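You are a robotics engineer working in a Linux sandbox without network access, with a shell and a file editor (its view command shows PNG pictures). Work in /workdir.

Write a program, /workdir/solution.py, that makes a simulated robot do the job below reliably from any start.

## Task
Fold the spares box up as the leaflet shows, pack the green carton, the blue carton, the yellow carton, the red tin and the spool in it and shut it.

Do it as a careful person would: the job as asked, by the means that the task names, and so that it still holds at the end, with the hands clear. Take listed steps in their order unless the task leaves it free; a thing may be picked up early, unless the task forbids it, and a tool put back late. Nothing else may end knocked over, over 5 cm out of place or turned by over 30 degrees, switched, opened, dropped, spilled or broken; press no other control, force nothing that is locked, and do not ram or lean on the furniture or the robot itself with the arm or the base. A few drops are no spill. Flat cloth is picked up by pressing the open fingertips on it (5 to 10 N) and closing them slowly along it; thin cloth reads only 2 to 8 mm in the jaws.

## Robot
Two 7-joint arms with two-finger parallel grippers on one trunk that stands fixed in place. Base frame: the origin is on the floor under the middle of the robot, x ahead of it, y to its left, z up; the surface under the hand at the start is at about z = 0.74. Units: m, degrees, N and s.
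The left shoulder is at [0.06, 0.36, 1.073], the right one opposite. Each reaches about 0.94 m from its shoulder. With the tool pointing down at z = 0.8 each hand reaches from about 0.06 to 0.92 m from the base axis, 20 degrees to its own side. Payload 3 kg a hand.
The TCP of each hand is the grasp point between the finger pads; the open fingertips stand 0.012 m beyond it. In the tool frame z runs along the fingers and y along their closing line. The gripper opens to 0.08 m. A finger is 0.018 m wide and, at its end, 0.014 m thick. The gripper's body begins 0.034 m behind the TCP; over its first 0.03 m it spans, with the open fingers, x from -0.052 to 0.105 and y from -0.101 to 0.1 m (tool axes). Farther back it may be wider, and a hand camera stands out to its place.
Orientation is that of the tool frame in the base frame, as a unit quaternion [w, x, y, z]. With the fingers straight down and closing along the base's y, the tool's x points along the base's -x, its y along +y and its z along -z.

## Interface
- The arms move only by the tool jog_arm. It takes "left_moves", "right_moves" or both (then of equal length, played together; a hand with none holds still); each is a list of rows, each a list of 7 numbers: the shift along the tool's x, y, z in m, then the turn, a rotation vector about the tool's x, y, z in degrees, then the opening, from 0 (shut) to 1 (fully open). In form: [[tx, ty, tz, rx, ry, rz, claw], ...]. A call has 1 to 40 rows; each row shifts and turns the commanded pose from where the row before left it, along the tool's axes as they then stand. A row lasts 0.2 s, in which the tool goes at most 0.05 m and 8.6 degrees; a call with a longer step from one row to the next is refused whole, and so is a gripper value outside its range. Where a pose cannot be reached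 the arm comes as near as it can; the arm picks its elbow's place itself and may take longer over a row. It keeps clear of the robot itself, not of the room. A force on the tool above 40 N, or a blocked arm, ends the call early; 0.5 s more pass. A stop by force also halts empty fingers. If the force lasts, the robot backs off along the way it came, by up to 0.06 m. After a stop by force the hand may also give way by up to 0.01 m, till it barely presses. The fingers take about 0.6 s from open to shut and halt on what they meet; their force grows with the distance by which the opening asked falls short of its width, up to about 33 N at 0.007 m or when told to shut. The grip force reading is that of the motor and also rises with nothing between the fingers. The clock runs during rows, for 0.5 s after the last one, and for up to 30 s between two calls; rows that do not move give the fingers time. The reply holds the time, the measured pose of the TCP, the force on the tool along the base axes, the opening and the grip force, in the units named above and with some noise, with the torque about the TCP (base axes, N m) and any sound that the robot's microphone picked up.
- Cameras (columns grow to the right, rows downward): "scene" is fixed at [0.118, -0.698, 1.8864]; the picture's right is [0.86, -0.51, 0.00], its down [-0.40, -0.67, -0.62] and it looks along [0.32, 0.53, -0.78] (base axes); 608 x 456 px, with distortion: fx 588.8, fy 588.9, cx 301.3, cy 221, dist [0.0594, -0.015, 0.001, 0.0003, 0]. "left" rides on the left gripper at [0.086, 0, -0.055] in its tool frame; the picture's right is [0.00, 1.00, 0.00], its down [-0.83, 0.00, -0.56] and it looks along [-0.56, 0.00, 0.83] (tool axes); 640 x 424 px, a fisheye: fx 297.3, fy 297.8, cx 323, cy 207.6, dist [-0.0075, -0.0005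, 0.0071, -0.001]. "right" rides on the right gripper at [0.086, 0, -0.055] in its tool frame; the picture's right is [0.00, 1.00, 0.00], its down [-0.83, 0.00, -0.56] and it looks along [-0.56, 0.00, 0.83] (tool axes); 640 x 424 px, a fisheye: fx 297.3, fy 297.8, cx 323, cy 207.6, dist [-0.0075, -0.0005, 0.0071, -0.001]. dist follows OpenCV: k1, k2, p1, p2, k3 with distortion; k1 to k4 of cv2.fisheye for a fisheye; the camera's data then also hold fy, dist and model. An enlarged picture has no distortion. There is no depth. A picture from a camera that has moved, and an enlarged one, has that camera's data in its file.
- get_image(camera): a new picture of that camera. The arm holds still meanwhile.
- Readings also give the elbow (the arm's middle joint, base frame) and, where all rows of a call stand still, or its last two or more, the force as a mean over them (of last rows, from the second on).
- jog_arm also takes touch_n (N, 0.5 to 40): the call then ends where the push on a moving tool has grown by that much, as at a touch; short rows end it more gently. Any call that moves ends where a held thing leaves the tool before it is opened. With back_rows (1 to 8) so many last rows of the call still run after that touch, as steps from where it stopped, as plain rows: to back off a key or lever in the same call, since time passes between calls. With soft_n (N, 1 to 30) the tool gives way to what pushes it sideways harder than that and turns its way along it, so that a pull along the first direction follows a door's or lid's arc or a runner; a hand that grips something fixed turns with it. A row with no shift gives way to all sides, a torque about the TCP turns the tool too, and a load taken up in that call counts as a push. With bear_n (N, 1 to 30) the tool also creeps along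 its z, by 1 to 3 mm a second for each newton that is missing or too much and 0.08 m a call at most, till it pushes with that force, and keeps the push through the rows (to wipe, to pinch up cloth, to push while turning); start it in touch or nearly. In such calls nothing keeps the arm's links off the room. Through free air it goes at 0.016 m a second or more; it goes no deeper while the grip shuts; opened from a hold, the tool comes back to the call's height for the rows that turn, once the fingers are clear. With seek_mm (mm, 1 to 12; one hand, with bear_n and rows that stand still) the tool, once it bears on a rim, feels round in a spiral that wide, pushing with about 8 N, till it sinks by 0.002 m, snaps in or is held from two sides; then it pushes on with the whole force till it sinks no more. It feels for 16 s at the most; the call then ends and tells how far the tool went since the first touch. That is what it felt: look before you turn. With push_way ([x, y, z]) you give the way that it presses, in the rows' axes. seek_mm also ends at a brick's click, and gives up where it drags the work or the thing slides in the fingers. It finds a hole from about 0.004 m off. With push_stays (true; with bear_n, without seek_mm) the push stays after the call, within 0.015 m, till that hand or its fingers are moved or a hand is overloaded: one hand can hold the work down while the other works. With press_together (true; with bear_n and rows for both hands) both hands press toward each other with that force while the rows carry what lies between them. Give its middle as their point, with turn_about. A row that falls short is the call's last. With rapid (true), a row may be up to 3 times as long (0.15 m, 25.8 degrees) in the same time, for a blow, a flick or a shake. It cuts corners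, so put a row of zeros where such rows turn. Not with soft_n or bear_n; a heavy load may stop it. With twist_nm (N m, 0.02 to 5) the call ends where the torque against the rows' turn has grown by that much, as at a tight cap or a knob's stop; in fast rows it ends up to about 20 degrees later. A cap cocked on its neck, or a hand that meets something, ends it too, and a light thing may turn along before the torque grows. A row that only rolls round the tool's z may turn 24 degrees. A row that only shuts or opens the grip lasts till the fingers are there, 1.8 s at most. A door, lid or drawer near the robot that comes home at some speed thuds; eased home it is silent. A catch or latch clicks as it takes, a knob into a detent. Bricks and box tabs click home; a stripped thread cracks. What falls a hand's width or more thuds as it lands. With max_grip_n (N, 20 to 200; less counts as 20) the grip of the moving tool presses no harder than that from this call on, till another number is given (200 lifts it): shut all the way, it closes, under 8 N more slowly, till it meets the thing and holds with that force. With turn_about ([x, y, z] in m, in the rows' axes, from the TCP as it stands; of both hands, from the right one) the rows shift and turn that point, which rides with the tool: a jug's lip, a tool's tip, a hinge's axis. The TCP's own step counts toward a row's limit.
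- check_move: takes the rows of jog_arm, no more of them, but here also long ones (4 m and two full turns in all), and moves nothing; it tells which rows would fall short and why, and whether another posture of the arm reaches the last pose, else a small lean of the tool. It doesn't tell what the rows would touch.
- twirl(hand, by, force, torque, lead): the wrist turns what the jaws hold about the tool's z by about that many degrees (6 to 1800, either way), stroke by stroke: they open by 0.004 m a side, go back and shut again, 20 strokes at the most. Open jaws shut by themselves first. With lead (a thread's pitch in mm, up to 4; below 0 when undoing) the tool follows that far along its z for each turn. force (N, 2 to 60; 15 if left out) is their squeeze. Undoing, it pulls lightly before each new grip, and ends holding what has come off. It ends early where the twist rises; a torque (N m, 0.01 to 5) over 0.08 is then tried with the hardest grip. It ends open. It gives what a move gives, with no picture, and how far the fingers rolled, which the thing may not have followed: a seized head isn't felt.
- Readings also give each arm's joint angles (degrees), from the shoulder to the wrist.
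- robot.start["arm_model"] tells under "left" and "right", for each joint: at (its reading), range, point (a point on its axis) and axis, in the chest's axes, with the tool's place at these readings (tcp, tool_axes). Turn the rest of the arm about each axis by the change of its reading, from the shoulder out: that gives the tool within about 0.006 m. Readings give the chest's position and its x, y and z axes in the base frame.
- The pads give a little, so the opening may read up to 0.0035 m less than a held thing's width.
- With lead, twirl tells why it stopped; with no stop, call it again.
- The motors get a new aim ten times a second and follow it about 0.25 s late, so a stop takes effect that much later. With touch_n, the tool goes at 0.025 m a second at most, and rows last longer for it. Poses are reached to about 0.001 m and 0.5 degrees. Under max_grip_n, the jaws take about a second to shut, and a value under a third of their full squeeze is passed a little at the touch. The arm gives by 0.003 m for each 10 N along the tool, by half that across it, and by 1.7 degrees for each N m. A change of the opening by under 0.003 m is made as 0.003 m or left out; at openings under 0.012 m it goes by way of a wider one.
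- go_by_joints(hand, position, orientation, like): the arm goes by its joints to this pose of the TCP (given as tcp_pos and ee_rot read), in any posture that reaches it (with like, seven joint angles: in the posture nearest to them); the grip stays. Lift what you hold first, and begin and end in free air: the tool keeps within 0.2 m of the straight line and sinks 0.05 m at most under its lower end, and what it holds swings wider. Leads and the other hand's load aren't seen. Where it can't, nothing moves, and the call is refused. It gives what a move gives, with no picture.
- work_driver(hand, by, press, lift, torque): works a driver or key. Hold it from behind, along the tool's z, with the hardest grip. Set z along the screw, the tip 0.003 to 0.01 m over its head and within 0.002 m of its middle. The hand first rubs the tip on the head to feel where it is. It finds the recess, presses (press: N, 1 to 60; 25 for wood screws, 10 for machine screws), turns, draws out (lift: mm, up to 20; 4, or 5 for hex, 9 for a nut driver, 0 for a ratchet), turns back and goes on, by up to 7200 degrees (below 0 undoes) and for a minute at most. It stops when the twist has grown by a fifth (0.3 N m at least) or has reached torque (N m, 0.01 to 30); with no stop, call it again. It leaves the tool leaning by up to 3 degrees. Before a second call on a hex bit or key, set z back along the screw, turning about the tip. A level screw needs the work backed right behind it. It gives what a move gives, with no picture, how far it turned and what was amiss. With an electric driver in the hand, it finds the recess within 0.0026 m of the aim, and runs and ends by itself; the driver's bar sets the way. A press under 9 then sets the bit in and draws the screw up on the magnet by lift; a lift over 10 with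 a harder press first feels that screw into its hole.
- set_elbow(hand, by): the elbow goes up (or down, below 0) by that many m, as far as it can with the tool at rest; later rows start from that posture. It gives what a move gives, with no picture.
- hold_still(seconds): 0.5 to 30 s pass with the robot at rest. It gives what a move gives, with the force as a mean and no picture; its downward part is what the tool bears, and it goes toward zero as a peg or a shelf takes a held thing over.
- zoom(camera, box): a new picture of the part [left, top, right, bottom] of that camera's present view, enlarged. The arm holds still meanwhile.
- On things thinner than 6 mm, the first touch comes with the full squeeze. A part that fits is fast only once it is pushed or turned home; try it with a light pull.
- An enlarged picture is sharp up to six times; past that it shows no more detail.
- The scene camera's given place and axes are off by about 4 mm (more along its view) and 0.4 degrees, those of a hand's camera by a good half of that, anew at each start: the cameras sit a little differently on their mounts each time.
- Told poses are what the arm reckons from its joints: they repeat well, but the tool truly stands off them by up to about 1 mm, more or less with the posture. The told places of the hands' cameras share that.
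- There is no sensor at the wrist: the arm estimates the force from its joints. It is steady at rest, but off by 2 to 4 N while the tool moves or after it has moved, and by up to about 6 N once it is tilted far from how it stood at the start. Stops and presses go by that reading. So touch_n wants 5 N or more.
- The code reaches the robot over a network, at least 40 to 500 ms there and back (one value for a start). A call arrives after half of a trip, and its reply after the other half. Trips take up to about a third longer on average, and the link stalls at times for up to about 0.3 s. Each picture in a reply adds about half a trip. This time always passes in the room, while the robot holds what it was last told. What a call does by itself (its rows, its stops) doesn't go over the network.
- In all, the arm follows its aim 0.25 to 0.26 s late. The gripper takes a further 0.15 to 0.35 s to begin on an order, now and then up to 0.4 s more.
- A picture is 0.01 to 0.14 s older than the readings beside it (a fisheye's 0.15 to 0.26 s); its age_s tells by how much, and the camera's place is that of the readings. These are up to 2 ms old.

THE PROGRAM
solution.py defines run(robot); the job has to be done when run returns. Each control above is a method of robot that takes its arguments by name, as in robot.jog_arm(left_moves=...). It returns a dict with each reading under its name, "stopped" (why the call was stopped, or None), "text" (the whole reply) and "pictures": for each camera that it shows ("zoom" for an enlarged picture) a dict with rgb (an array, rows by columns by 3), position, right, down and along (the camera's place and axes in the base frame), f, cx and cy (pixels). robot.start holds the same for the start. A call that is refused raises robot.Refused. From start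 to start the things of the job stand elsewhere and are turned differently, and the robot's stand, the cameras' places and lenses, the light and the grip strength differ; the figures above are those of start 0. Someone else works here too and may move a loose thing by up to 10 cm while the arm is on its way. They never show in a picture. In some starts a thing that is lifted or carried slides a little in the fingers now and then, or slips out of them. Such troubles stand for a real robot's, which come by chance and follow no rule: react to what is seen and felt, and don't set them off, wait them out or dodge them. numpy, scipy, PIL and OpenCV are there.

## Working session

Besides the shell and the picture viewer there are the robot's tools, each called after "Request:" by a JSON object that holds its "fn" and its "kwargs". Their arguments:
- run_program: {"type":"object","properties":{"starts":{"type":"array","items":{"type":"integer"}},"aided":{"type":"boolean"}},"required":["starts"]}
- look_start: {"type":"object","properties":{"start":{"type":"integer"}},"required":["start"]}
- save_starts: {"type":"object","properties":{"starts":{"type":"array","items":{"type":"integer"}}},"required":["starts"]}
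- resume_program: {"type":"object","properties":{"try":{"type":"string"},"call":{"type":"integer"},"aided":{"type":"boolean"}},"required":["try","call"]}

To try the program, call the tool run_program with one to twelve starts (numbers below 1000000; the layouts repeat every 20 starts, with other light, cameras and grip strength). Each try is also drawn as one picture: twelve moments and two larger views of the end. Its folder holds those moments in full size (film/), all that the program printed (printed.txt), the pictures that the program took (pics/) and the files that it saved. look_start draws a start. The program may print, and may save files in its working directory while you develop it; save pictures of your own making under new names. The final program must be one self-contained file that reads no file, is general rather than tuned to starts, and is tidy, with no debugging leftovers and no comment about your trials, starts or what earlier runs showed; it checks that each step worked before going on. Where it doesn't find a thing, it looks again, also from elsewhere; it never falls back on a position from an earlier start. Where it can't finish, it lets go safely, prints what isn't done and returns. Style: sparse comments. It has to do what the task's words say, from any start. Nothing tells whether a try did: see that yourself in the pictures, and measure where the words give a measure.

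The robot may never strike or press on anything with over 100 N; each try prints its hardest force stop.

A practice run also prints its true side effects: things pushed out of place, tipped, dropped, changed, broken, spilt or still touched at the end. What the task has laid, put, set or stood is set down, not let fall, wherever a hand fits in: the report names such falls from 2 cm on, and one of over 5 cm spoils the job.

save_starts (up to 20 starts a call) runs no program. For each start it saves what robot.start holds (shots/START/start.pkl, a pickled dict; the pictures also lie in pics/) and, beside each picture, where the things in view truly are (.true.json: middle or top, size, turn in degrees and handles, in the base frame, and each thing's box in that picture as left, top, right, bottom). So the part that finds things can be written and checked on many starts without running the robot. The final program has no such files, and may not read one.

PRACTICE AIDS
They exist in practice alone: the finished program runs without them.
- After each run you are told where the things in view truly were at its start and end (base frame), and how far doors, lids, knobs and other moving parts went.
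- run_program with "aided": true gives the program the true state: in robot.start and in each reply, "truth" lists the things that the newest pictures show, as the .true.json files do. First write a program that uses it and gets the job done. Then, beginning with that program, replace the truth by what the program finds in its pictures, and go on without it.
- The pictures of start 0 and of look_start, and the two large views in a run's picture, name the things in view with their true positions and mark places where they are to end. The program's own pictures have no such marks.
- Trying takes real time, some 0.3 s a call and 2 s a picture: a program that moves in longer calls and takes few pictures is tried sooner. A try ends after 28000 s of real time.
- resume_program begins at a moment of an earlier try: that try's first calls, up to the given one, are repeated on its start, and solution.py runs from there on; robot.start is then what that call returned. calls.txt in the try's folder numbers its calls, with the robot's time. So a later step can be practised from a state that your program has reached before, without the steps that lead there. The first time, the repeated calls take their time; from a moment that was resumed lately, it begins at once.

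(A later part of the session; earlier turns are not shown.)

Request:
{"fn": "run_program", "kwargs": {"starts": [80,82,84,96], "aided": true}}

```text
start 80: the program ran to its end; ended at 1197 s after 771 calls; force stops 0; side effects: none; picture: runs/095_start80/film.png
truly, at the start (base frame, m): spares box middle [0.517, 0.03, 0.741], turned 162.0 degrees; green carton middle [0.551, 0.456, 0.757], turned 53.0 degrees; spares box inside top [0.517, 0.028, 0.743], turned 162.0 degrees; blue carton middle [0.615, 0.408, 0.757], turned 53.0 degrees; yellow carton middle [0.675, 0.363, 0.756], turned 53.0 degrees; red tin middle [0.447, -0.359, 0.755], turned 88.0 degrees; spool middle [0.547, -0.363, 0.756], turned 88.0 degrees; spares box left lid wing middle [0.559, -0.173, 0.741], turned to 0.0 degrees (shut 90.0, open 0.0); spares box lid middle [0.462, -0.138, 0.741], turned to -0.0 degrees (shut 90.0, open 0.0); spares box left back ear middle [0.597, -0.091, 0.741], turned to 0.0 degrees (shut 90.0, open 0.0); spares box lid flap middle [0.437, -0.215, 0.741], turned to 0.0 degrees (shut 90.0, open 0.0); spares box back wall middle [0.489, -0.057, 0.741], turned to -0.0 degrees (shut 90.0, open 0.0); grey spares tray middle [0.611, 0.411, 0.747], turned 53.0 degrees; spares box right front ear middle [0.439, 0.153, 0.741], turned to -0.0 degrees (shut 90.0, open 0.0); spares box left side middle [0.625, -0.006, 0.741], turned to 0.0 degrees (shut 90.0, open 0.0); spares box right lid wing middle [0.364, -0.108, 0.741], turned to 0.0 degrees (shut 90.0, open 0.0)
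truly, at the end (base frame, m): spares box inside top [0.56, 0.062, 0.743], turned 152.0 degrees; spares box wall top middle [0.591, 0.122, 0.785], turned to 87.2 degrees (shut 90.0, open 0.0); spares box lid middle [0.557, 0.057, 0.782], turned to 95.3 degrees (shut 90.0, open 0.0); spares box inner wall middle [0.589, 0.118, 0.764], turned to 91.8 degrees (shut 90.0, open 0.0); spares box front wall middle [0.593, 0.125, 0.763], turned to 89.3 degrees (shut 90.0, open 0.0); spares box lid flap middle [0.587, 0.114, 0.762], turned to 84.3 degrees (shut 90.0, open 0.0); spares box right lid wing middle [0.481, 0.1, 0.765], turned to 89.3 degrees (shut 90.0, open 0.0); spares box left side middle [0.641, 0.021, 0.763], turned to 89.6 degrees (shut 90.0, open 0.0); spares box right side middle [0.479, 0.106, 0.763], turned to 89.6 degrees (shut 90.0, open 0.0); spares box back wall middle [0.528, 0.001, 0.763], turned to 87.2 degrees (shut 90.0, open 0.0); spares box leaflet middle [0.886, 0.068, 0.873], turned -88.0 degrees; black spares tray middle [0.497, -0.361, 0.747], turned 88.0 degrees; grey spares tray middle [0.611, 0.411, 0.747], turned 53.0 degrees
truly, parts that move: spares box left lid wing turns from 90 (shut) to 0 (open) degrees: 0 at the start, 0 to 166.1 on the way, 88.2 at the end; spares box lid turns from 90 (shut) to 0 (open) degrees: -0 at the start, -0.1 to 95.3 on the way, 95.3 at the end; spares box left back ear turns from 90 (shut) to 0 (open) degrees: 0 at the start, -24.1 to 158.1 on the way, 89.5 at the end; spares box lid flap turns from 90 (shut) to 0 (open) degrees: 0 at the start, 0 to 115.8 on the way, 84.3 at the end; spares box back wall turns from 90 (shut) to 0 (open) degrees: -0 at the start, -0.2 to 90.6 on the way, 87.2 at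 the end; spares box right front ear turns from 90 (shut) to 0 (open) degrees: -0 at the start, -26.2 to 156.6 on the way, 89.5 at the end; spares box left side turns from 90 (shut) to 0 (open) degrees: 0 at the start, 0 to 144.8 on the way, 89.6 at the end; spares box right lid wing turns from 90 (shut) to 0 (open) degrees: 0 at the start, 0 to 167.2 on the way, 89.3 at the end
466 look 2 fit 0.52  err [-0.3 -0.3 -0.3] ['fla=1/55']
466 again: fold the flap {'fla': 1}
pack: stopped in row 24 (right hand): the held thing left the tool; the commanded pose is now the measured one
  at call 612
633 find red tin 1 score 0.77 (44, 44, 22) local [-151.  122.    0.] err [ 0.2 -0.1] 57 z11 tilt0
DONE 771

start 82: the program ran to its end; ended at 1190 s after 715 calls; force stops 1, the hardest at 40 N; side effects: none; picture: runs/095_start82/film.png
truly, at the start (base frame, m): spares box middle [0.486, 0.154, 0.741], turned 174.0 degrees; green carton middle [0.359, 0.45, 0.757], turned 86.0 degrees; spares box inside top [0.486, 0.152, 0.743], turned 174.0 degrees; blue carton middle [0.439, 0.445, 0.757], turned 86.0 degrees; yellow carton middle [0.514, 0.44, 0.756], turned 86.0 degrees; red tin middle [0.413, -0.313, 0.755], turned 170.0 degrees; spool middle [0.431, -0.214, 0.756], turned 170.0 degrees; spares box left lid wing middle [0.57, -0.035, 0.741], turned to 0.0 degrees (shut 90.0, open 0.0); grey spares tray middle [0.434, 0.445, 0.747], turned 86.0 degrees; spares box left back ear middle [0.589, 0.053, 0.741], turned to 0.0 degrees (shut 90.0, open 0.0); spares box lid middle [0.468, -0.022, 0.741], turned to -0.0 degrees (shut 90.0, open 0.0); spares box back wall middle [0.477, 0.064, 0.741], turned to -0.0 degrees (shut 90.0, open 0.0);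 spares box right front ear middle [0.383, 0.258, 0.741], turned to -0.0 degrees (shut 90.0, open 0.0); spares box lid flap middle [0.46, -0.102, 0.741], turned to 0.0 degrees (shut 90.0, open 0.0); spares box left side middle [0.599, 0.142, 0.741], turned to 0.0 degrees (shut 90.0, open 0.0); spares box inner wall middle [0.5, 0.293, 0.741], turned to -0.0 degrees (shut 90.0, open 0.0)
truly, at the end (base frame, m): spares box inside top [0.487, 0.174, 0.743], turned 158.0 degrees; spares box wall top middle [0.512, 0.237, 0.785], turned to 88.7 degrees (shut 90.0, open 0.0); spares box lid middle [0.485, 0.169, 0.781], turned to 95.4 degrees (shut 90.0, open 0.0); spares box inner wall middle [0.51, 0.233, 0.764], turned to 90.4 degrees (shut 90.0, open 0.0); spares box front wall middle [0.513, 0.24, 0.763], turned to 89.3 degrees (shut 90.0, open 0.0); spares box lid flap middle [0.508, 0.229, 0.761], turned to 84.0 degrees (shut 90.0, open 0.0); spares box left side middle [0.572, 0.141, 0.763], turned to 89.6 degrees (shut 90.0, open 0.0); spares box right side middle [0.402, 0.209, 0.763], turned to 89.6 degrees (shut 90.0, open 0.0); spares box back wall middle [0.461, 0.11, 0.763], turned to 87.2 degrees (shut 90.0, open 0.0); spares box leaflet middle [0.787, 0.196, 0.873], turned -80.0 degrees; grey spares tray middle [0.434, 0.445, 0.747], turned 86.0 degrees; black spares tray middle [0.423, -0.273, 0.747], turned 168.0 degrees
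truly, parts that move: spares box left lid wing turns from 90 (shut) to 0 (open) degrees: 0 at the start, 0 to 167.3 on the way, 89 at the end; spares box left back ear turns from 90 (shut) to 0 (open) degrees: 0 at the start, -23.7 to 157.7 on the way, 89.4 at the end; spares box lid turns from 90 (shut) to 0 (open) degrees: -0 at the start, -0.1 to 95.4 on the way, 95.4 at the end; spares box back wall turns from 90 (shut) to 0 (open) degrees: -0 at the start, -0.3 to 90.6 on the way, 87.2 at the end; spares box right front ear turns from 90 (shut) to 0 (open) degrees: -0 at the start, -40.5 to 156 on the way, 89.5 at the end; spares box lid flap turns from 90 (shut) to 0 (open) degrees: 0 at the start, 0 to 111.6 on the way, 84 at the end; spares box left side turns from 90 (shut) to 0 (open) degrees: 0 at the start, 0 to 144.7 on the way, 89.6 at the end; spares box inner wall turns from 90 (shut) to 0 (open) degrees: -0 at the start, -0 to 109.3 on the way, 90.4 at the end
DONE 715

start 84: the program ran to its end; ended at 1251 s after 702 calls; force stops 0; side effects: none; picture: runs/095_start84/film.png
truly, at the start (base frame, m): spares box middle [0.5, 0.117, 0.741], turned 24.0 degrees; green carton middle [0.682, 0.458, 0.757], turned -101.0 degrees; spares box inside top [0.499, 0.118, 0.743], turned 24.0 degrees; blue carton middle [0.604, 0.473, 0.757], turned -101.0 degrees; yellow carton middle [0.53, 0.486, 0.756], turned -101.0 degrees; red tin middle [0.571, -0.208, 0.755], turned -57.0 degrees; spool middle [0.487, -0.263, 0.756], turned -57.0 degrees; spares box right lid wing middle [0.521, 0.322, 0.741], turned to 0.0 degrees (shut 90.0, open 0.0); spares box lid flap middle [0.395, 0.352, 0.741], turned to 0.0 degrees (shut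 90.0, open 0.0); spares box lid middle [0.428, 0.278, 0.741], turned to -0.0 degrees (shut 90.0, open 0.0); grey spares tray middle [0.608, 0.472, 0.747], turned -101.0 degrees; spares box right back ear middle [0.566, 0.245, 0.741], turned to 0.0 degrees (shut 90.0, open 0.0); spares box back wall middle [0.463, 0.2, 0.741], turned to -0.0 degrees (shut 90.0, open 0.0); spares box left lid wing middle [0.333, 0.238, 0.741], turned to 0.0 degrees (shut 90.0, open 0.0); spares box inner wall middle [0.557, -0.011, 0.741], turned to -0.0 degrees (shut 90.0, open 0.0); spares box wall top middle [0.547, 0.011, 0.741], turned to -0.0 degrees (shut 90.0, open 0.0)
truly, at the end (base frame, m): spares box inside top [0.583, -0.003, 0.743], turned 31.0 degrees; spares box wall top middle [0.618, -0.061, 0.785], turned to 87.7 degrees (shut 90.0, open 0.0); spares box lid middle [0.58, 0.002, 0.782], turned to 95.4 degrees (shut 90.0, open 0.0); spares box inner wall middle [0.616, -0.057, 0.764], turned to 91.3 degrees (shut 90.0, open 0.0); spares box front wall middle [0.62, -0.063, 0.763], turned to 89.3 degrees (shut 90.0, open 0.0); spares box lid flap middle [0.614, -0.053, 0.761], turned to 84.1 degrees (shut 90.0, open 0.0); spares box right side middle [0.662, 0.044, 0.763], turned to 89.6 degrees (shut 90.0, open 0.0); spares box left side middle [0.506, -0.052, 0.763], turned to 89.6 degrees (shut 90.0, open 0.0); spares box back wall middle [0.547, 0.056, 0.763], turned to 87.2 degrees (shut 90.0, open 0.0); spares box leaflet middle [0.852, 0.078, 0.873], turned -105.0 degrees; black spares tray middle [0.529, -0.235, 0.747], turned -57.0 degrees; grey spares tray middle [0.608, 0.472, 0.747], turned -101.0 degrees
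truly, parts that move: spares box right lid wing turns from 90 (shut) to 0 (open) degrees: 0 at the start, 0 to 168.3 on the way, 89.8 at the end; spares box lid flap turns from 90 (shut) to 0 (open) degrees: 0 at the start, 0 to 110.8 on the way, 84.1 at the end; spares box lid turns from 90 (shut) to 0 (open) degrees: -0 at the start, -0.1 to 95.4 on the way, 95.4 at the end; spares box right back ear turns from 90 (shut) to 0 (open) degrees: 0 at the start, -27.9 to 158.4 on the way, 89.4 at the end; spares box back wall turns from 90 (shut) to 0 (open) degrees: -0 at the start, -0.3 to 90.6 on the way, 87.2 at the end; spares box left lid wing turns from 90 (shut) to 0 (open) degrees: 0 at the start, 0 to 165.5 on the way, 88.7 at the end; spares box inner wall turns from 90 (shut) to 0 (open) degrees: -0 at the start, -0 to 109 on the way, 91.3 at the end; spares box wall top turns from 90 (shut) to 0 (open) degrees: -0 at the start, -0.3 to 98.2 on the way, 87.7 at the end
DONE 702

start 96: the program ran to its end; ended at 1272 s after 718 calls; force stops 0; side effects: none; picture: runs/095_start96/film.png
truly, at the start (base frame, m): spares box middle [0.488, 0.143, 0.741], turned -173.0 degrees; green carton middle [0.415, 0.556, 0.757], turned 47.0 degrees; spares box inside top [0.488, 0.141, 0.743], turned -173.0 degrees; blue carton middle [0.473, 0.501, 0.757], turned 47.0 degrees; yellow carton middle [0.528, 0.45, 0.756], turned 47.0 degrees; red tin middle [0.479, -0.349, 0.755], turned -166.0 degrees; spool middle [0.455, -0.251, 0.756], turned -166.0 degrees; spares box leaflet middle [0.808, 0.058, 0.873], turned -89.0 degrees; grey spares tray middle [0.47, 0.505, 0.747], turned 47.0 degrees; spares box left lid wing middle [0.614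, -0.021, 0.741], turned to 0.0 degrees (shut 90.0, open 0.0); spares box inner wall middle [0.47, 0.282, 0.741], turned to -0.0 degrees (shut 90.0, open 0.0); spares box left back ear middle [0.612, 0.068, 0.741], turned to 0.0 degrees (shut 90.0, open 0.0); spares box wall top middle [0.473, 0.258, 0.741], turned to -0.0 degrees (shut 90.0, open 0.0); spares box lid middle [0.511, -0.032, 0.741], turned to -0.0 degrees (shut 90.0, open 0.0); spares box right front ear middle [0.364, 0.22, 0.741], turned to -0.0 degrees (shut 90.0, open 0.0); spares box front wall middle [0.477, 0.233, 0.741], turned to -0.0 degrees (shut 90.0, open 0.0)
truly, at the end (base frame, m): spares box inside top [0.493, 0.191, 0.743], turned 161.0 degrees; spares box wall top middle [0.515, 0.255, 0.785], turned to 88.7 degrees (shut 90.0, open 0.0); spares box lid middle [0.491, 0.186, 0.781], turned to 95.7 degrees (shut 90.0, open 0.0); spares box inner wall middle [0.514, 0.251, 0.764], turned to 90.4 degrees (shut 90.0, open 0.0); spares box front wall middle [0.516, 0.258, 0.763], turned to 89.3 degrees (shut 90.0, open 0.0); spares box lid flap middle [0.512, 0.247, 0.761], turned to 83.8 degrees (shut 90.0, open 0.0); spares box right side middle [0.407, 0.223, 0.763], turned to 89.7 degrees (shut 90.0, open 0.0); spares box left side middle [0.58, 0.162, 0.763], turned to 89.7 degrees (shut 90.0, open 0.0); spares box back wall middle [0.47, 0.126, 0.763], turned to 87.2 degrees (shut 90.0, open 0.0); grey spares tray middle [0.47, 0.505, 0.747], turned 47.0 degrees; spares box leaflet middle [0.808, 0.058, 0.873], turned -89.0 degrees; black spares tray middle [0.467, -0.3, 0.747], turned -166.0 degrees
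truly, parts that move: spares box left lid wing turns from 90 (shut) to 0 (open) degrees: 0 at the start, 0 to 165.6 on the way, 88.4 at the end; spares box inner wall turns from 90 (shut) to 0 (open) degrees: -0 at the start, -0 to 108.7 on the way, 90.4 at the end; spares box left back ear turns from 90 (shut) to 0 (open) degrees: 0 at the start, -27.9 to 157.9 on the way, 89.4 at the end; spares box wall top turns from 90 (shut) to 0 (open) degrees: -0 at the start, -0.2 to 97.3 on the way, 88.7 at the end; spares box lid turns from 90 (shut) to 0 (open) degrees: -0 at the start, -0.1 to 95.7 on the way, 95.7 at the end; spares box right front ear turns from 90 (shut) to 0 (open) degrees: -0 at the start, -41.6 to 158.8 on the way, 89.5 at the end; spares box front wall turns from 90 (shut) to 0 (open) degrees: -0 at the start, -0.1 to 90.9 on the way, 89.3 at the end; spares box back wall turns from 90 (shut) to 0 (open) degrees: -0 at the start, -0.2 to 90.6 on the way, 87.2 at the end
DONE 718
```

```bash
cd /workdir && ls && wc -l src/*.py && cat build.sh
```

```text
build.sh
kin.py
lib0.py
lib1.py
lib2.py
old
pics
runs
shots
solution.py
src
start0
tmp
  286 src/a_base.py
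  108 src/b_model.py
   49 src/c_view.py
  224 src/d_fit.py
   40 src/e_room.py
   95 src/f_things.py
   86 src/g_plan.py
  105 src/h_eyes.py
  351 src/j_folder.py
  207 src/k_packer.py
  111 src/m_job.py
   13 src/n_main.py
  146 src/z_dev.py
 1821 total
#!/bin/bash
# ./build.sh dev 'RESUME' 'main body'   |   ./build.sh
cd /workdir
if [ "$1" = dev ]; then
  cat src/[a-m]_*.py src/z_dev.py > solution.py
  printf '\nRESUME = %s\nTRIES = %s\ndef main(job):\n    %s\n' "${2:-None}" "${TRIES:-2}" "${3:-job.work()}" >> solution.py
else cat src/[a-n]_*.py > solution.py; fi
python3 -c "import solution"
```

```bash
cd /workdir && cp -r src old/src_ctx9 && cat src/a_base.py src/b_model.py src/c_view.py
```

```text
"""Folds a mailer box from its flat blank, packs five things in it and shuts it.

Lengths are in mm with z measured from the table, angles are in degrees. A hand's
pose is (x, y, z, heading, lean, gap): the fingers point down, the camera stands out
toward the heading, and the wrist leans the same way.
"""
from contextlib import suppress

import cv2
import numpy as np
from scipy import ndimage, optimize
from scipy.spatial.transform import Rotation

BASE = np.array([0., 0., -740.])
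SHOULDER = {'left': np.array([60., 360., 333.]), 'right': np.array([60., -360., 333.])}
SIDE = {'left': 1, 'right': -1}
HANDS = tuple(SHOULDER)
OPEN = 80.
SWING = 67.
ELBOW_OUT, ELBOW_UP = [-125, 70, 116, 151, -60, 84, -20], [-11, -30, 0, 155, 0, 55, -61]


class Trouble(Exception):
    """A step did not go as meant; the hands withdraw and look again."""


class Slip(Trouble):
    """What the fingers held has left them."""


def vec(*values):
    return np.array(values, float)


def dot(a, b):
    return np.sum(a * b, -1)


def sin(angle):
    return np.sin(np.radians(angle))


def cos(angle):
    return np.cos(np.radians(angle))


def unit(angle):
    return np.stack([cos(angle), sin(angle)], -1)


def bearing(v):
    return np.degrees(np.arctan2(v[..., 1], v[..., 0]))


def wrap(angle, period=360):
    return (angle + period / 2) % period - period / 2


def spin(axis, angle):
    return cv2.Rodrigues(np.radians(angle) * np.asarray(axis, float))[0]


def attitude(heading, lean):
    c, s, cl, sl = cos(heading), sin(heading), cos(lean), sin(lean)
    return np.array([[c * cl, s, -c * sl], [s * cl, -c, -s * sl], [-sl, 0, -cl]])


def hand_pose(point, heading, lean=0, gap=OPEN, corner=0):
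    """The pose that puts the fingertips' end, taken `corner` toward the camera, at point."""
    return vec(*(point - attitude(heading, lean) @ vec(corner, 0, 12)), heading, lean, gap)


def wrist_turn(hand, pose):
    """How far the wrist is turned from the middle of its range, which ends at 164 either way."""
    return wrap(pose[..., 3] - bearing(pose[..., :2] - SHOULDER[hand][:2]) - SIDE[hand] * 88)


def unwound(hand, start, goal):
    """The goal, with its heading counted the way round that the wrist can turn from the start."""
    turned = wrist_turn(hand, goal) - wrist_turn(hand, start)
    return vec(*goal[:3], start[3] + turned + wrap(goal[3] - start[3] - turned), *goal[4:])


def slack(hand, tcp, way):
    """How far the wrist is from both ends of its reach with the fingers pointing that way."""
    arm = tcp - 207 * way - SHOULDER[hand]
    across = arm - dot(arm, way)[..., None] * way
    stretch = np.linalg.norm(arm - 88 * across / np.linalg.norm(across, axis=-1, keepdims=True), axis=-1)
    return np.minimum(699 - stretch, np.linalg.norm(arm[..., :2], axis=-1) - 342)


def eased(hand, pose):
    """The pose, shifted along the arm if that would have to stretch or cramp for it."""
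    arm = pose[:2] - SHOULDER[hand][:2]
    missing = max(0, 8 - slack(hand, pose[:3], attitude(*pose[3:5])[:, 2])) * np.sign(np.linalg.norm(arm) - 520)
    return vec(*pose[:2] - missing * unit(bearing(arm)), *pose[2:])


def other_hand(hand):
    return HANDS[1 - HANDS.index(hand)]


class Arms:
    """Moves the hands by poses and keeps track of what they were last told."""

    def __init__(self, robot):
        self.robot = robot
        self.reply = robot.start
        self.aim, self.pose, self.pressing, self.clicks = {}, {}, (None, 0), 0
        for hand in HANDS:
            self.pose[hand] = vec(0, 0, 0, 0, 0, min(OPEN, self.gap(hand)))
            self.sync(hand)

    def position(self, hand):
        return np.array(self.reply[hand + '_tcp_pos']) * 1000 + BASE

    def rotation(self, hand):
        w, x, y, z = self.reply[hand + '_ee_rot']
        return Rotation.from_quat([x, y, z, w]).as_matrix()

    def gap(self, hand):
        return self.reply[hand + '_finger_gap'] * 1000

    def force(self, hand):
        return np.array(self.reply.get(hand + '_mean force', self.reply[hand + '_contact_force']))

    def sync(self, hand):
        p, R = self.aim[hand] = self.position(hand), self.rotation(hand)
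        heading = bearing(R[:, 0])
        lean = np.degrees(np.arcsin(-R[:2, 2] @ unit(heading)))
        self.pose[hand] = vec(*p, heading, lean, self.pose[hand][5])

    def row(self, hand, pose):
        p, R = self.aim[hand]
        q, Q = self.aim[hand] = pose[:3], attitude(*pose[3:5])
        self.pose[hand] = pose
        turn = np.degrees(Rotation.from_matrix(R.T @ Q).as_rotvec())
        return [*map(float, R.T @ (q - p) / 1000), *map(float, turn), float(pose[5] / OPEN)]

    def jog(self, rows, **options):
        """Plays the rows; tells whether an awaited touch ended them."""
        for i in range(0, len(next(iter(rows.values()))), 40):
            try:
                self.reply = self.robot.jog_arm(**{h + '_moves': r[i:i + 40] for h, r in rows.items()}, **options)
                stopped, text = self.reply['stopped'], self.reply['text']
            except self.robot.Refused as refusal:
                stopped, text, options = str(refusal), '', {}
            self.clicks += sum(line.count('click') for line in text.splitlines() if line.startswith('heard'))
            if stopped or 'out of reach' in text:
                for hand in HANDS:
                    self.sync(hand)
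                if stopped and 'touch_n' in options and 'held thing' not in stopped:
                    return True
                raise (Slip if 'held thing' in (stopped or '') else Trouble)(stopped or 'a pose was out of reach')
        return False

    def follow(self, paths, step=40, turn=7, wait=0, **options):
        """Leads the hands in step through paths of equal length."""
        rows = {hand: [] for hand in paths}
        for goals in zip(*paths.values()):
            legs = {}
            for hand, goal in zip(paths, goals):
                start = vec(*self.pose[hand][:5], goal[5])
                leg = goal - start
                leg[3] = wrap(leg[3])
                legs[hand] = start, leg
            need = max(max(np.linalg.norm(d[:3]) / step, np.hypot(*d[3:5]) / turn) for _, d in legs.values())
            count = max(1, int(np.ceil(need - 1e-6)))
            for hand, (start, leg) in legs.items():
                rows[hand] += [self.row(hand, start + leg * (i + 1) / count) for i in range(count)]
        for hand in rows:
            rows[hand] += [[0.] * 6 + [float(self.pose[hand][5] / OPEN)]] * wait
        return self.jog(rows, **options)

    def go(self, hand, *poses, **options):
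        return self.follow({hand: poses}, **options)

    def cross(self, goals, height=0, wait=0):
        """Up, across in short legs that keep the hands apart and the elbows outward, and down."""
        starts, legs = {}, {}
        for hand, goal in goals.items():
            up, over = self.pose[hand].copy(), unwound(hand, self.pose[hand], goal)
            up[2] = over[2] = max(height, up[2], over[2])
            starts[hand], legs[hand] = up, over - up
        count = 1 + int(max(np.linalg.norm(leg[:4] * (1, 1, 0, 1.5)) for leg in legs.values()) / 150)

        def at(hand, share):
            pose = starts[hand] + legs[hand] * (*[share] * 5, share > 0)
            pose[1] += SIDE[hand] * 45 * sin(180 * share) * (len(goals) - 1)
            return eased(hand, pose)

        for i in range(count):
            self.follow({hand: [at(hand, 0)] * (i == 0) + [at(hand, (i + 1) / count)] for hand in goals})
            for hand in goals:
                self.spread(hand)
        self.follow({hand: [goal] for hand, goal in goals.items()}, wait=wait)
        for hand in goals:
            self.settle(hand, wait)

    def settle(self, hand, wait=0):
        """Makes up for a shortfall that the arm has kept without saying so."""
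        goal, (p, R) = self.pose[hand], self.aim[hand]
        turned = np.degrees(Rotation.from_matrix(R.T @ self.rotation(hand)).magnitude())
        if max(np.linalg.norm(p - self.position(hand)), 2 * turned) > 3.2 and np.linalg.norm(self.force(hand)) < 9:
            self.sync(hand)
            self.go(hand, goal, step=8, wait=wait)

    def park(self, hand, heading=None):
        self.cross({hand: vec(430, 430 * SIDE[hand], 270, heading or self.pose[hand][3], 0, self.pose[hand][5])})

    def spread(self, hand):
        """Swings the elbow outward, which keeps the wrist bent and the forearms apart; fails from a wrong posture."""
        elbow = np.array(self.reply[hand + '_elbow']) * 1000 + BASE - SHOULDER[hand]
        line = self.position(hand) - 207 * self.rotation(hand)[:, 2] - SHOULDER[hand]
        slope = np.degrees(np.arcsin(line[2] / np.linalg.norm(line)))
        up, out, _ = elbow @ attitude(bearing(line), -90 - slope)
        swing, joints = bearing(vec(up, -SIDE[hand] * out)), self.reply[hand + '_joint angles']
        if min(swing, joints[1], joints[5]) < 6:
            return False
        if abs(swing - SWING) > 7:
            with suppress(self.robot.Refused):
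                self.reply = self.robot.set_elbow(hand=hand, by=float((np.hypot(up, out) * cos(SWING) - up) * cos(slope) / 1000))
            self.sync(hand)
        return True

    def rearrange(self, hand, like):
        """Parks an arm and gives it that posture."""
        self.park(hand, 130 * SIDE[hand])
        with suppress(self.robot.Refused):
            self.reply = self.robot.go_by_joints(hand=hand, position=self.reply[hand + '_tcp_pos'],
                                                 orientation=self.reply[hand + '_ee_rot'], like=like)
        self.sync(hand)

    def fly(self, goals, height=0, wait=0):
        for hand in goals:
            if not self.spread(hand):
                self.rearrange(hand, ELBOW_OUT)
        self.cross(goals, height, wait)

    def shifted(self, hand, dz=0, gap=None):
        pose = self.pose[hand] + vec(0, 0, dz, 0, 0, 0)
        if gap is not None:
            pose[5] = gap
        return pose

    def grip(self, hand, gap, wait=2, **options):
        self.go(hand, self.shifted(hand, gap=gap), wait=wait, **options)

    def press(self, hand, force):
        """Bears straight down; the push stays until the hand is moved."""
        self.pressing = hand, force
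        way = self.aim[hand][1].T @ vec(0, 0, -1)
        self.jog({hand: [[0.] * 6 + [float(self.pose[hand][5] / OPEN)]] * 5},
                 bear_n=force, push_stays=True, push_way=list(map(float, way)))
        self.sync(hand)

    def release(self, hand, up=30):
        """Takes a push off slowly, and learns where the free hand is aimed."""
        for _ in range(3):
            try:
                self.go(hand, self.shifted(hand, up), step=4, wait=2)
                return self.sync(hand)
            except Trouble:
                up = min(up, 12)
        raise Trouble('a hand could not be lifted')


class Frame:
    """The box's axes: x toward the side nearer the robot, y toward the lid."""

    def __init__(self, place, mirror):
        self.place, self.mirror = np.array(place, float), mirror
        self.origin = vec(*place[:2], 0)
        self.axes = spin((0, 0, 1), place[2]) * vec(mirror, 1, 1)

    def world(self, points):
        return self.origin + np.asarray(points, float) @ self.axes.T

    def local(self, points):
        return (points - self.origin) @ self.axes

    def heading(self, heading):
        return self.place[2] + (heading if self.mirror > 0 else 180 - heading)

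    def pose(self, point, heading, lean=0, gap=OPEN, corner=0):
        return hand_pose(self.world(point), self.heading(heading), lean, gap, corner)


CARD = 3.
SIDE_X, WALL_Y, WING_X, LID_Y, FLAP_Y, EAR_Y = 91.5, 69., 86.5, 112., 240., 65.7


def blank_panels():
    """name: (parent, a point of the hinge, the way out from the hinge, outline when flat)"""
    def both(*half):
        return list(half) + [(-x, y) for x, y in half[::-1]]

    panels = {
        'floor': (None, None, None, both((SIDE_X, -WALL_Y), (SIDE_X, WALL_Y))),
        'front': ('floor', (0, -WALL_Y), (0, -1), both((92, -112), (92, -WALL_Y))),
        'top': ('front', (0, -112), (0, -1), both((88, -119), (88, -112))),
        'inner': ('top', (0, -119), (0, -1),
                  both((33, -159.3), (35, -162.2), (65, -162.2), (67, -159.3), (85.2, -159.3), (88, -119))),
        'back': ('floor', (0, WALL_Y), (0, 1), both((91, WALL_Y), (91, LID_Y))),
        'lid': ('back', (0, LID_Y), (0, 1), both((WING_X, LID_Y), (WING_X, FLAP_Y))),
        'flap': ('lid', (0, FLAP_Y), (0, 1), both((81.5, FLAP_Y), (70, 274)))}
    for name, s in (('near', 1), ('far', -1)):
        for part, parent, hinge, way, outline in (
                ('side', 'floor', (SIDE_X, 0), (1, 0), [(SIDE_X, -EAR_Y), (133.3, -EAR_Y), (133.3, EAR_Y), (SIDE_X, EAR_Y)]),
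                ('front ear', name + ' side', (0, -EAR_Y), (0, -1),
                 [(93.5, -121.3), (121.5, -121.3), (131.5, -102), (131.5, -EAR_Y), (93.5, -EAR_Y)]),
                ('back ear', name + ' side', (0, EAR_Y), (0, 1),
                 [(93.5, EAR_Y), (131.5, EAR_Y), (131.5, 96), (121.5, 116.5), (93.5, 116.5)]),
                ('wing', 'lid', (WING_X, 0), (1, 0),
                 [(WING_X, 119), (102, 126), (114, 140), (120.8, 157), (120.8, 219.5), (WING_X, 232.5)])):
            flip = vec(s, 1)
            panels[f'{name} {part}'] = (parent, hinge * flip, way * flip, (outline * flip)[::s])
    return {name: (p, h, w, np.array(o, float)) for name, (p, h, w, o) in panels.items()}


PANELS = blank_panels()
SLOTS = [((s * 32, -62.75), (s * 68, -62.75)) for s in (1, -1)]


def panel_frames(folds):
    """For each panel the turn and shift that take it from the flat blank into the box's axes."""
    frames = {}
    for name, (parent, hinge, way, _) in PANELS.items():
        if parent is None:
            frames[name] = np.eye(3), np.zeros(3)
            continue
        R, t = frames[parent]
        turn, pivot = spin((way[1], -way[0], 0), folds.get(name, 0)), vec(*hinge, CARD / 2)
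        frames[name] = R @ turn, t + R @ (pivot - turn @ pivot)
    return frames


def lifted(points, z):
    points = np.asarray(points, float)
    return np.concatenate([points, np.broadcast_to(z, points.shape[:-1])[..., None]], -1)


def panel_chart():
    """The flat blank at 1 mm a cell, each cell holding its panel's number."""
    chart = np.full((600, 300), NOTHING, np.int16)
    for i, (*_, outline) in enumerate(PANELS.values()):
        cv2.fillPoly(chart, [np.round((outline + (150, 300)) * 8).astype(np.int32)], i, shift=3)
    return chart


def panel_at(points):
    x, y = (np.clip(np.round(points[..., i] + half), 0, 2 * half - 1).astype(int) for i, half in enumerate((150, 300)))
    return CHART[y, x]


def box_marks():
    """Short stretches of the panels' borders and the slots: panel, what lies beyond, middle and way out."""
    lines = [(0, vec(*a), vec(*b)) for a, b in SLOTS]
    for i, (*_, outline) in enumerate(PANELS.values()):
        lines += [(i, a, b) for a, b in zip(outline, np.roll(outline, -1, 0))]
    marks = []
    for panel, a, b in lines:
        length = np.linalg.norm(b - a)
        count = int(round(length / 7))
        marks += [(panel, a + (i + 0.5) / count * (b - a), vec(b[1] - a[1], a[0] - b[0]) / length) for i in range(count)]
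    panel, middle, out = map(np.array, zip(*marks))
    beyond = panel_at(middle + 1.2 * out)
    beyond[(PARENTS[beyond] != panel) & (PARENTS[panel] != beyond) & (beyond != panel)] = NOTHING
    return panel, beyond, lifted(middle, CARD / 2), lifted(out, 0)


def family(*names):
    """These panels and all that hang on them."""
    names = list(names)
    for name, (parent, *_) in PANELS.items():
        if parent in names and name not in names:
            names.append(name)
    return names


NAMES, NOTHING = list(PANELS), -1
PARENTS = np.array([NAMES.index(parent) if parent else NOTHING for parent, *_ in PANELS.values()])
CHART = panel_chart()
MARKS = box_marks()


def hidden(points, eye, frames):
    """Which of the points a panel hides from the eye (all in the box's axes)."""
    blocked = np.zeros(len(points), bool)
    for i, (R, t) in enumerate(frames.values()):
        p, e = (points - t) @ R, (eye - t) @ R
        share = (CARD / 2 - p[:, 2]) / (e[2] - p[:, 2] + 1e-9)
        blocked |= (share > 0.008) & (share < 1) & (panel_at(p + share[:, None] * (e - p)) == i)
    return blocked


HAND_PARTS = (((-12, -60, -34), (12, 60, 14)), ((-24, -106, -110), (24, 106, -32)), ((-54, -20, -90), (114, 20, -42)),
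              ((-60, -60, -280), (60, 60, -105)))


class View:
    """One picture of a hand's camera; `mount` is that camera's own turn and shift, `table` the bare table's tones in it."""

    def __init__(self, hand, picture, mount, table, gap):
        self.hand, self.picture, self.mount, self.table = hand, picture, mount, table
        self.eye = np.array(picture['position']) * 1000 + BASE
        self.axes = np.array([picture[k] for k in ('right', 'down', 'along')])
        red, green, blue = np.moveaxis(np.log(picture['rgb'].astype(np.float32) + 6), -1, 0)
        self.tones = np.dstack([(red + green + blue) / 3, red - blue, green - (red + blue) / 2])
        height, width = red.shape
        v, u = np.mgrid[:height, :width]
        u, v = (u - picture['cx']) / picture['f'], (v - picture['cy']) / picture['f']
        fingers = (v > 0.22) & (abs(u) > 0.31 * (gap > 75)) & (abs(u) < 0.42 + 1.5 * (v - 0.22))
        self.clear = ((np.hypot(u, v) < 1.04) & (v < 0.62 - 0.2 * u * u) & ~fingers).astype(np.float32)

    def project(self, points, mount=None):
        mount = self.mount if mount is None else mount
        q = (points - self.eye) @ self.axes.T
        q = q + np.cross(np.radians(mount[:3]), q) + mount[3:]
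        p, radius = self.picture, np.hypot(q[..., 0], q[..., 1]) + 1e-9
        angle = np.arctan2(radius, q[..., 2])
        scale = angle * np.polyval([*p['dist'][3::-1], 1], angle ** 2) / radius
        return q[..., :2] * scale[..., None] * (p['f'], p['fy']) + (p['cx'], p['cy'])

    def leave_out(self, position, rotation):
        """Marks what the other hand covers."""
        for low, high in HAND_PARTS:
            points = position + np.mgrid[[slice(a, b, 3j) for a, b in zip(low, high)]].reshape(3, -1).T @ rotation.T
            points = points[(points - self.eye) @ self.axes[2] > 0]
            if len(points) > 2:
                cv2.fillConvexPoly(self.clear, cv2.convexHull(self.project(points).astype(np.int32)), 0)

    def sees(self, pixels):
        return fetch(self.clear, pixels, cv2.BORDER_CONSTANT) > 0.99


def fetch(image, pixels, border=cv2.BORDER_REPLICATE):
    """The image's values at fractional pixels."""
    flat = np.asarray(pixels, np.float32).reshape(-1, 2)
    padded = np.zeros((len(flat) // 1024 * 1024 + 1024, 2), np.float32)
    padded[:len(flat)] = flat
    values = cv2.remap(image, padded.reshape(-1, 1024, 2), None, cv2.INTER_LINEAR, borderMode=border)
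    return values.reshape(-1, *image.shape[2:])[:len(flat)].reshape(np.shape(pixels)[:-1] + image.shape[2:])
```

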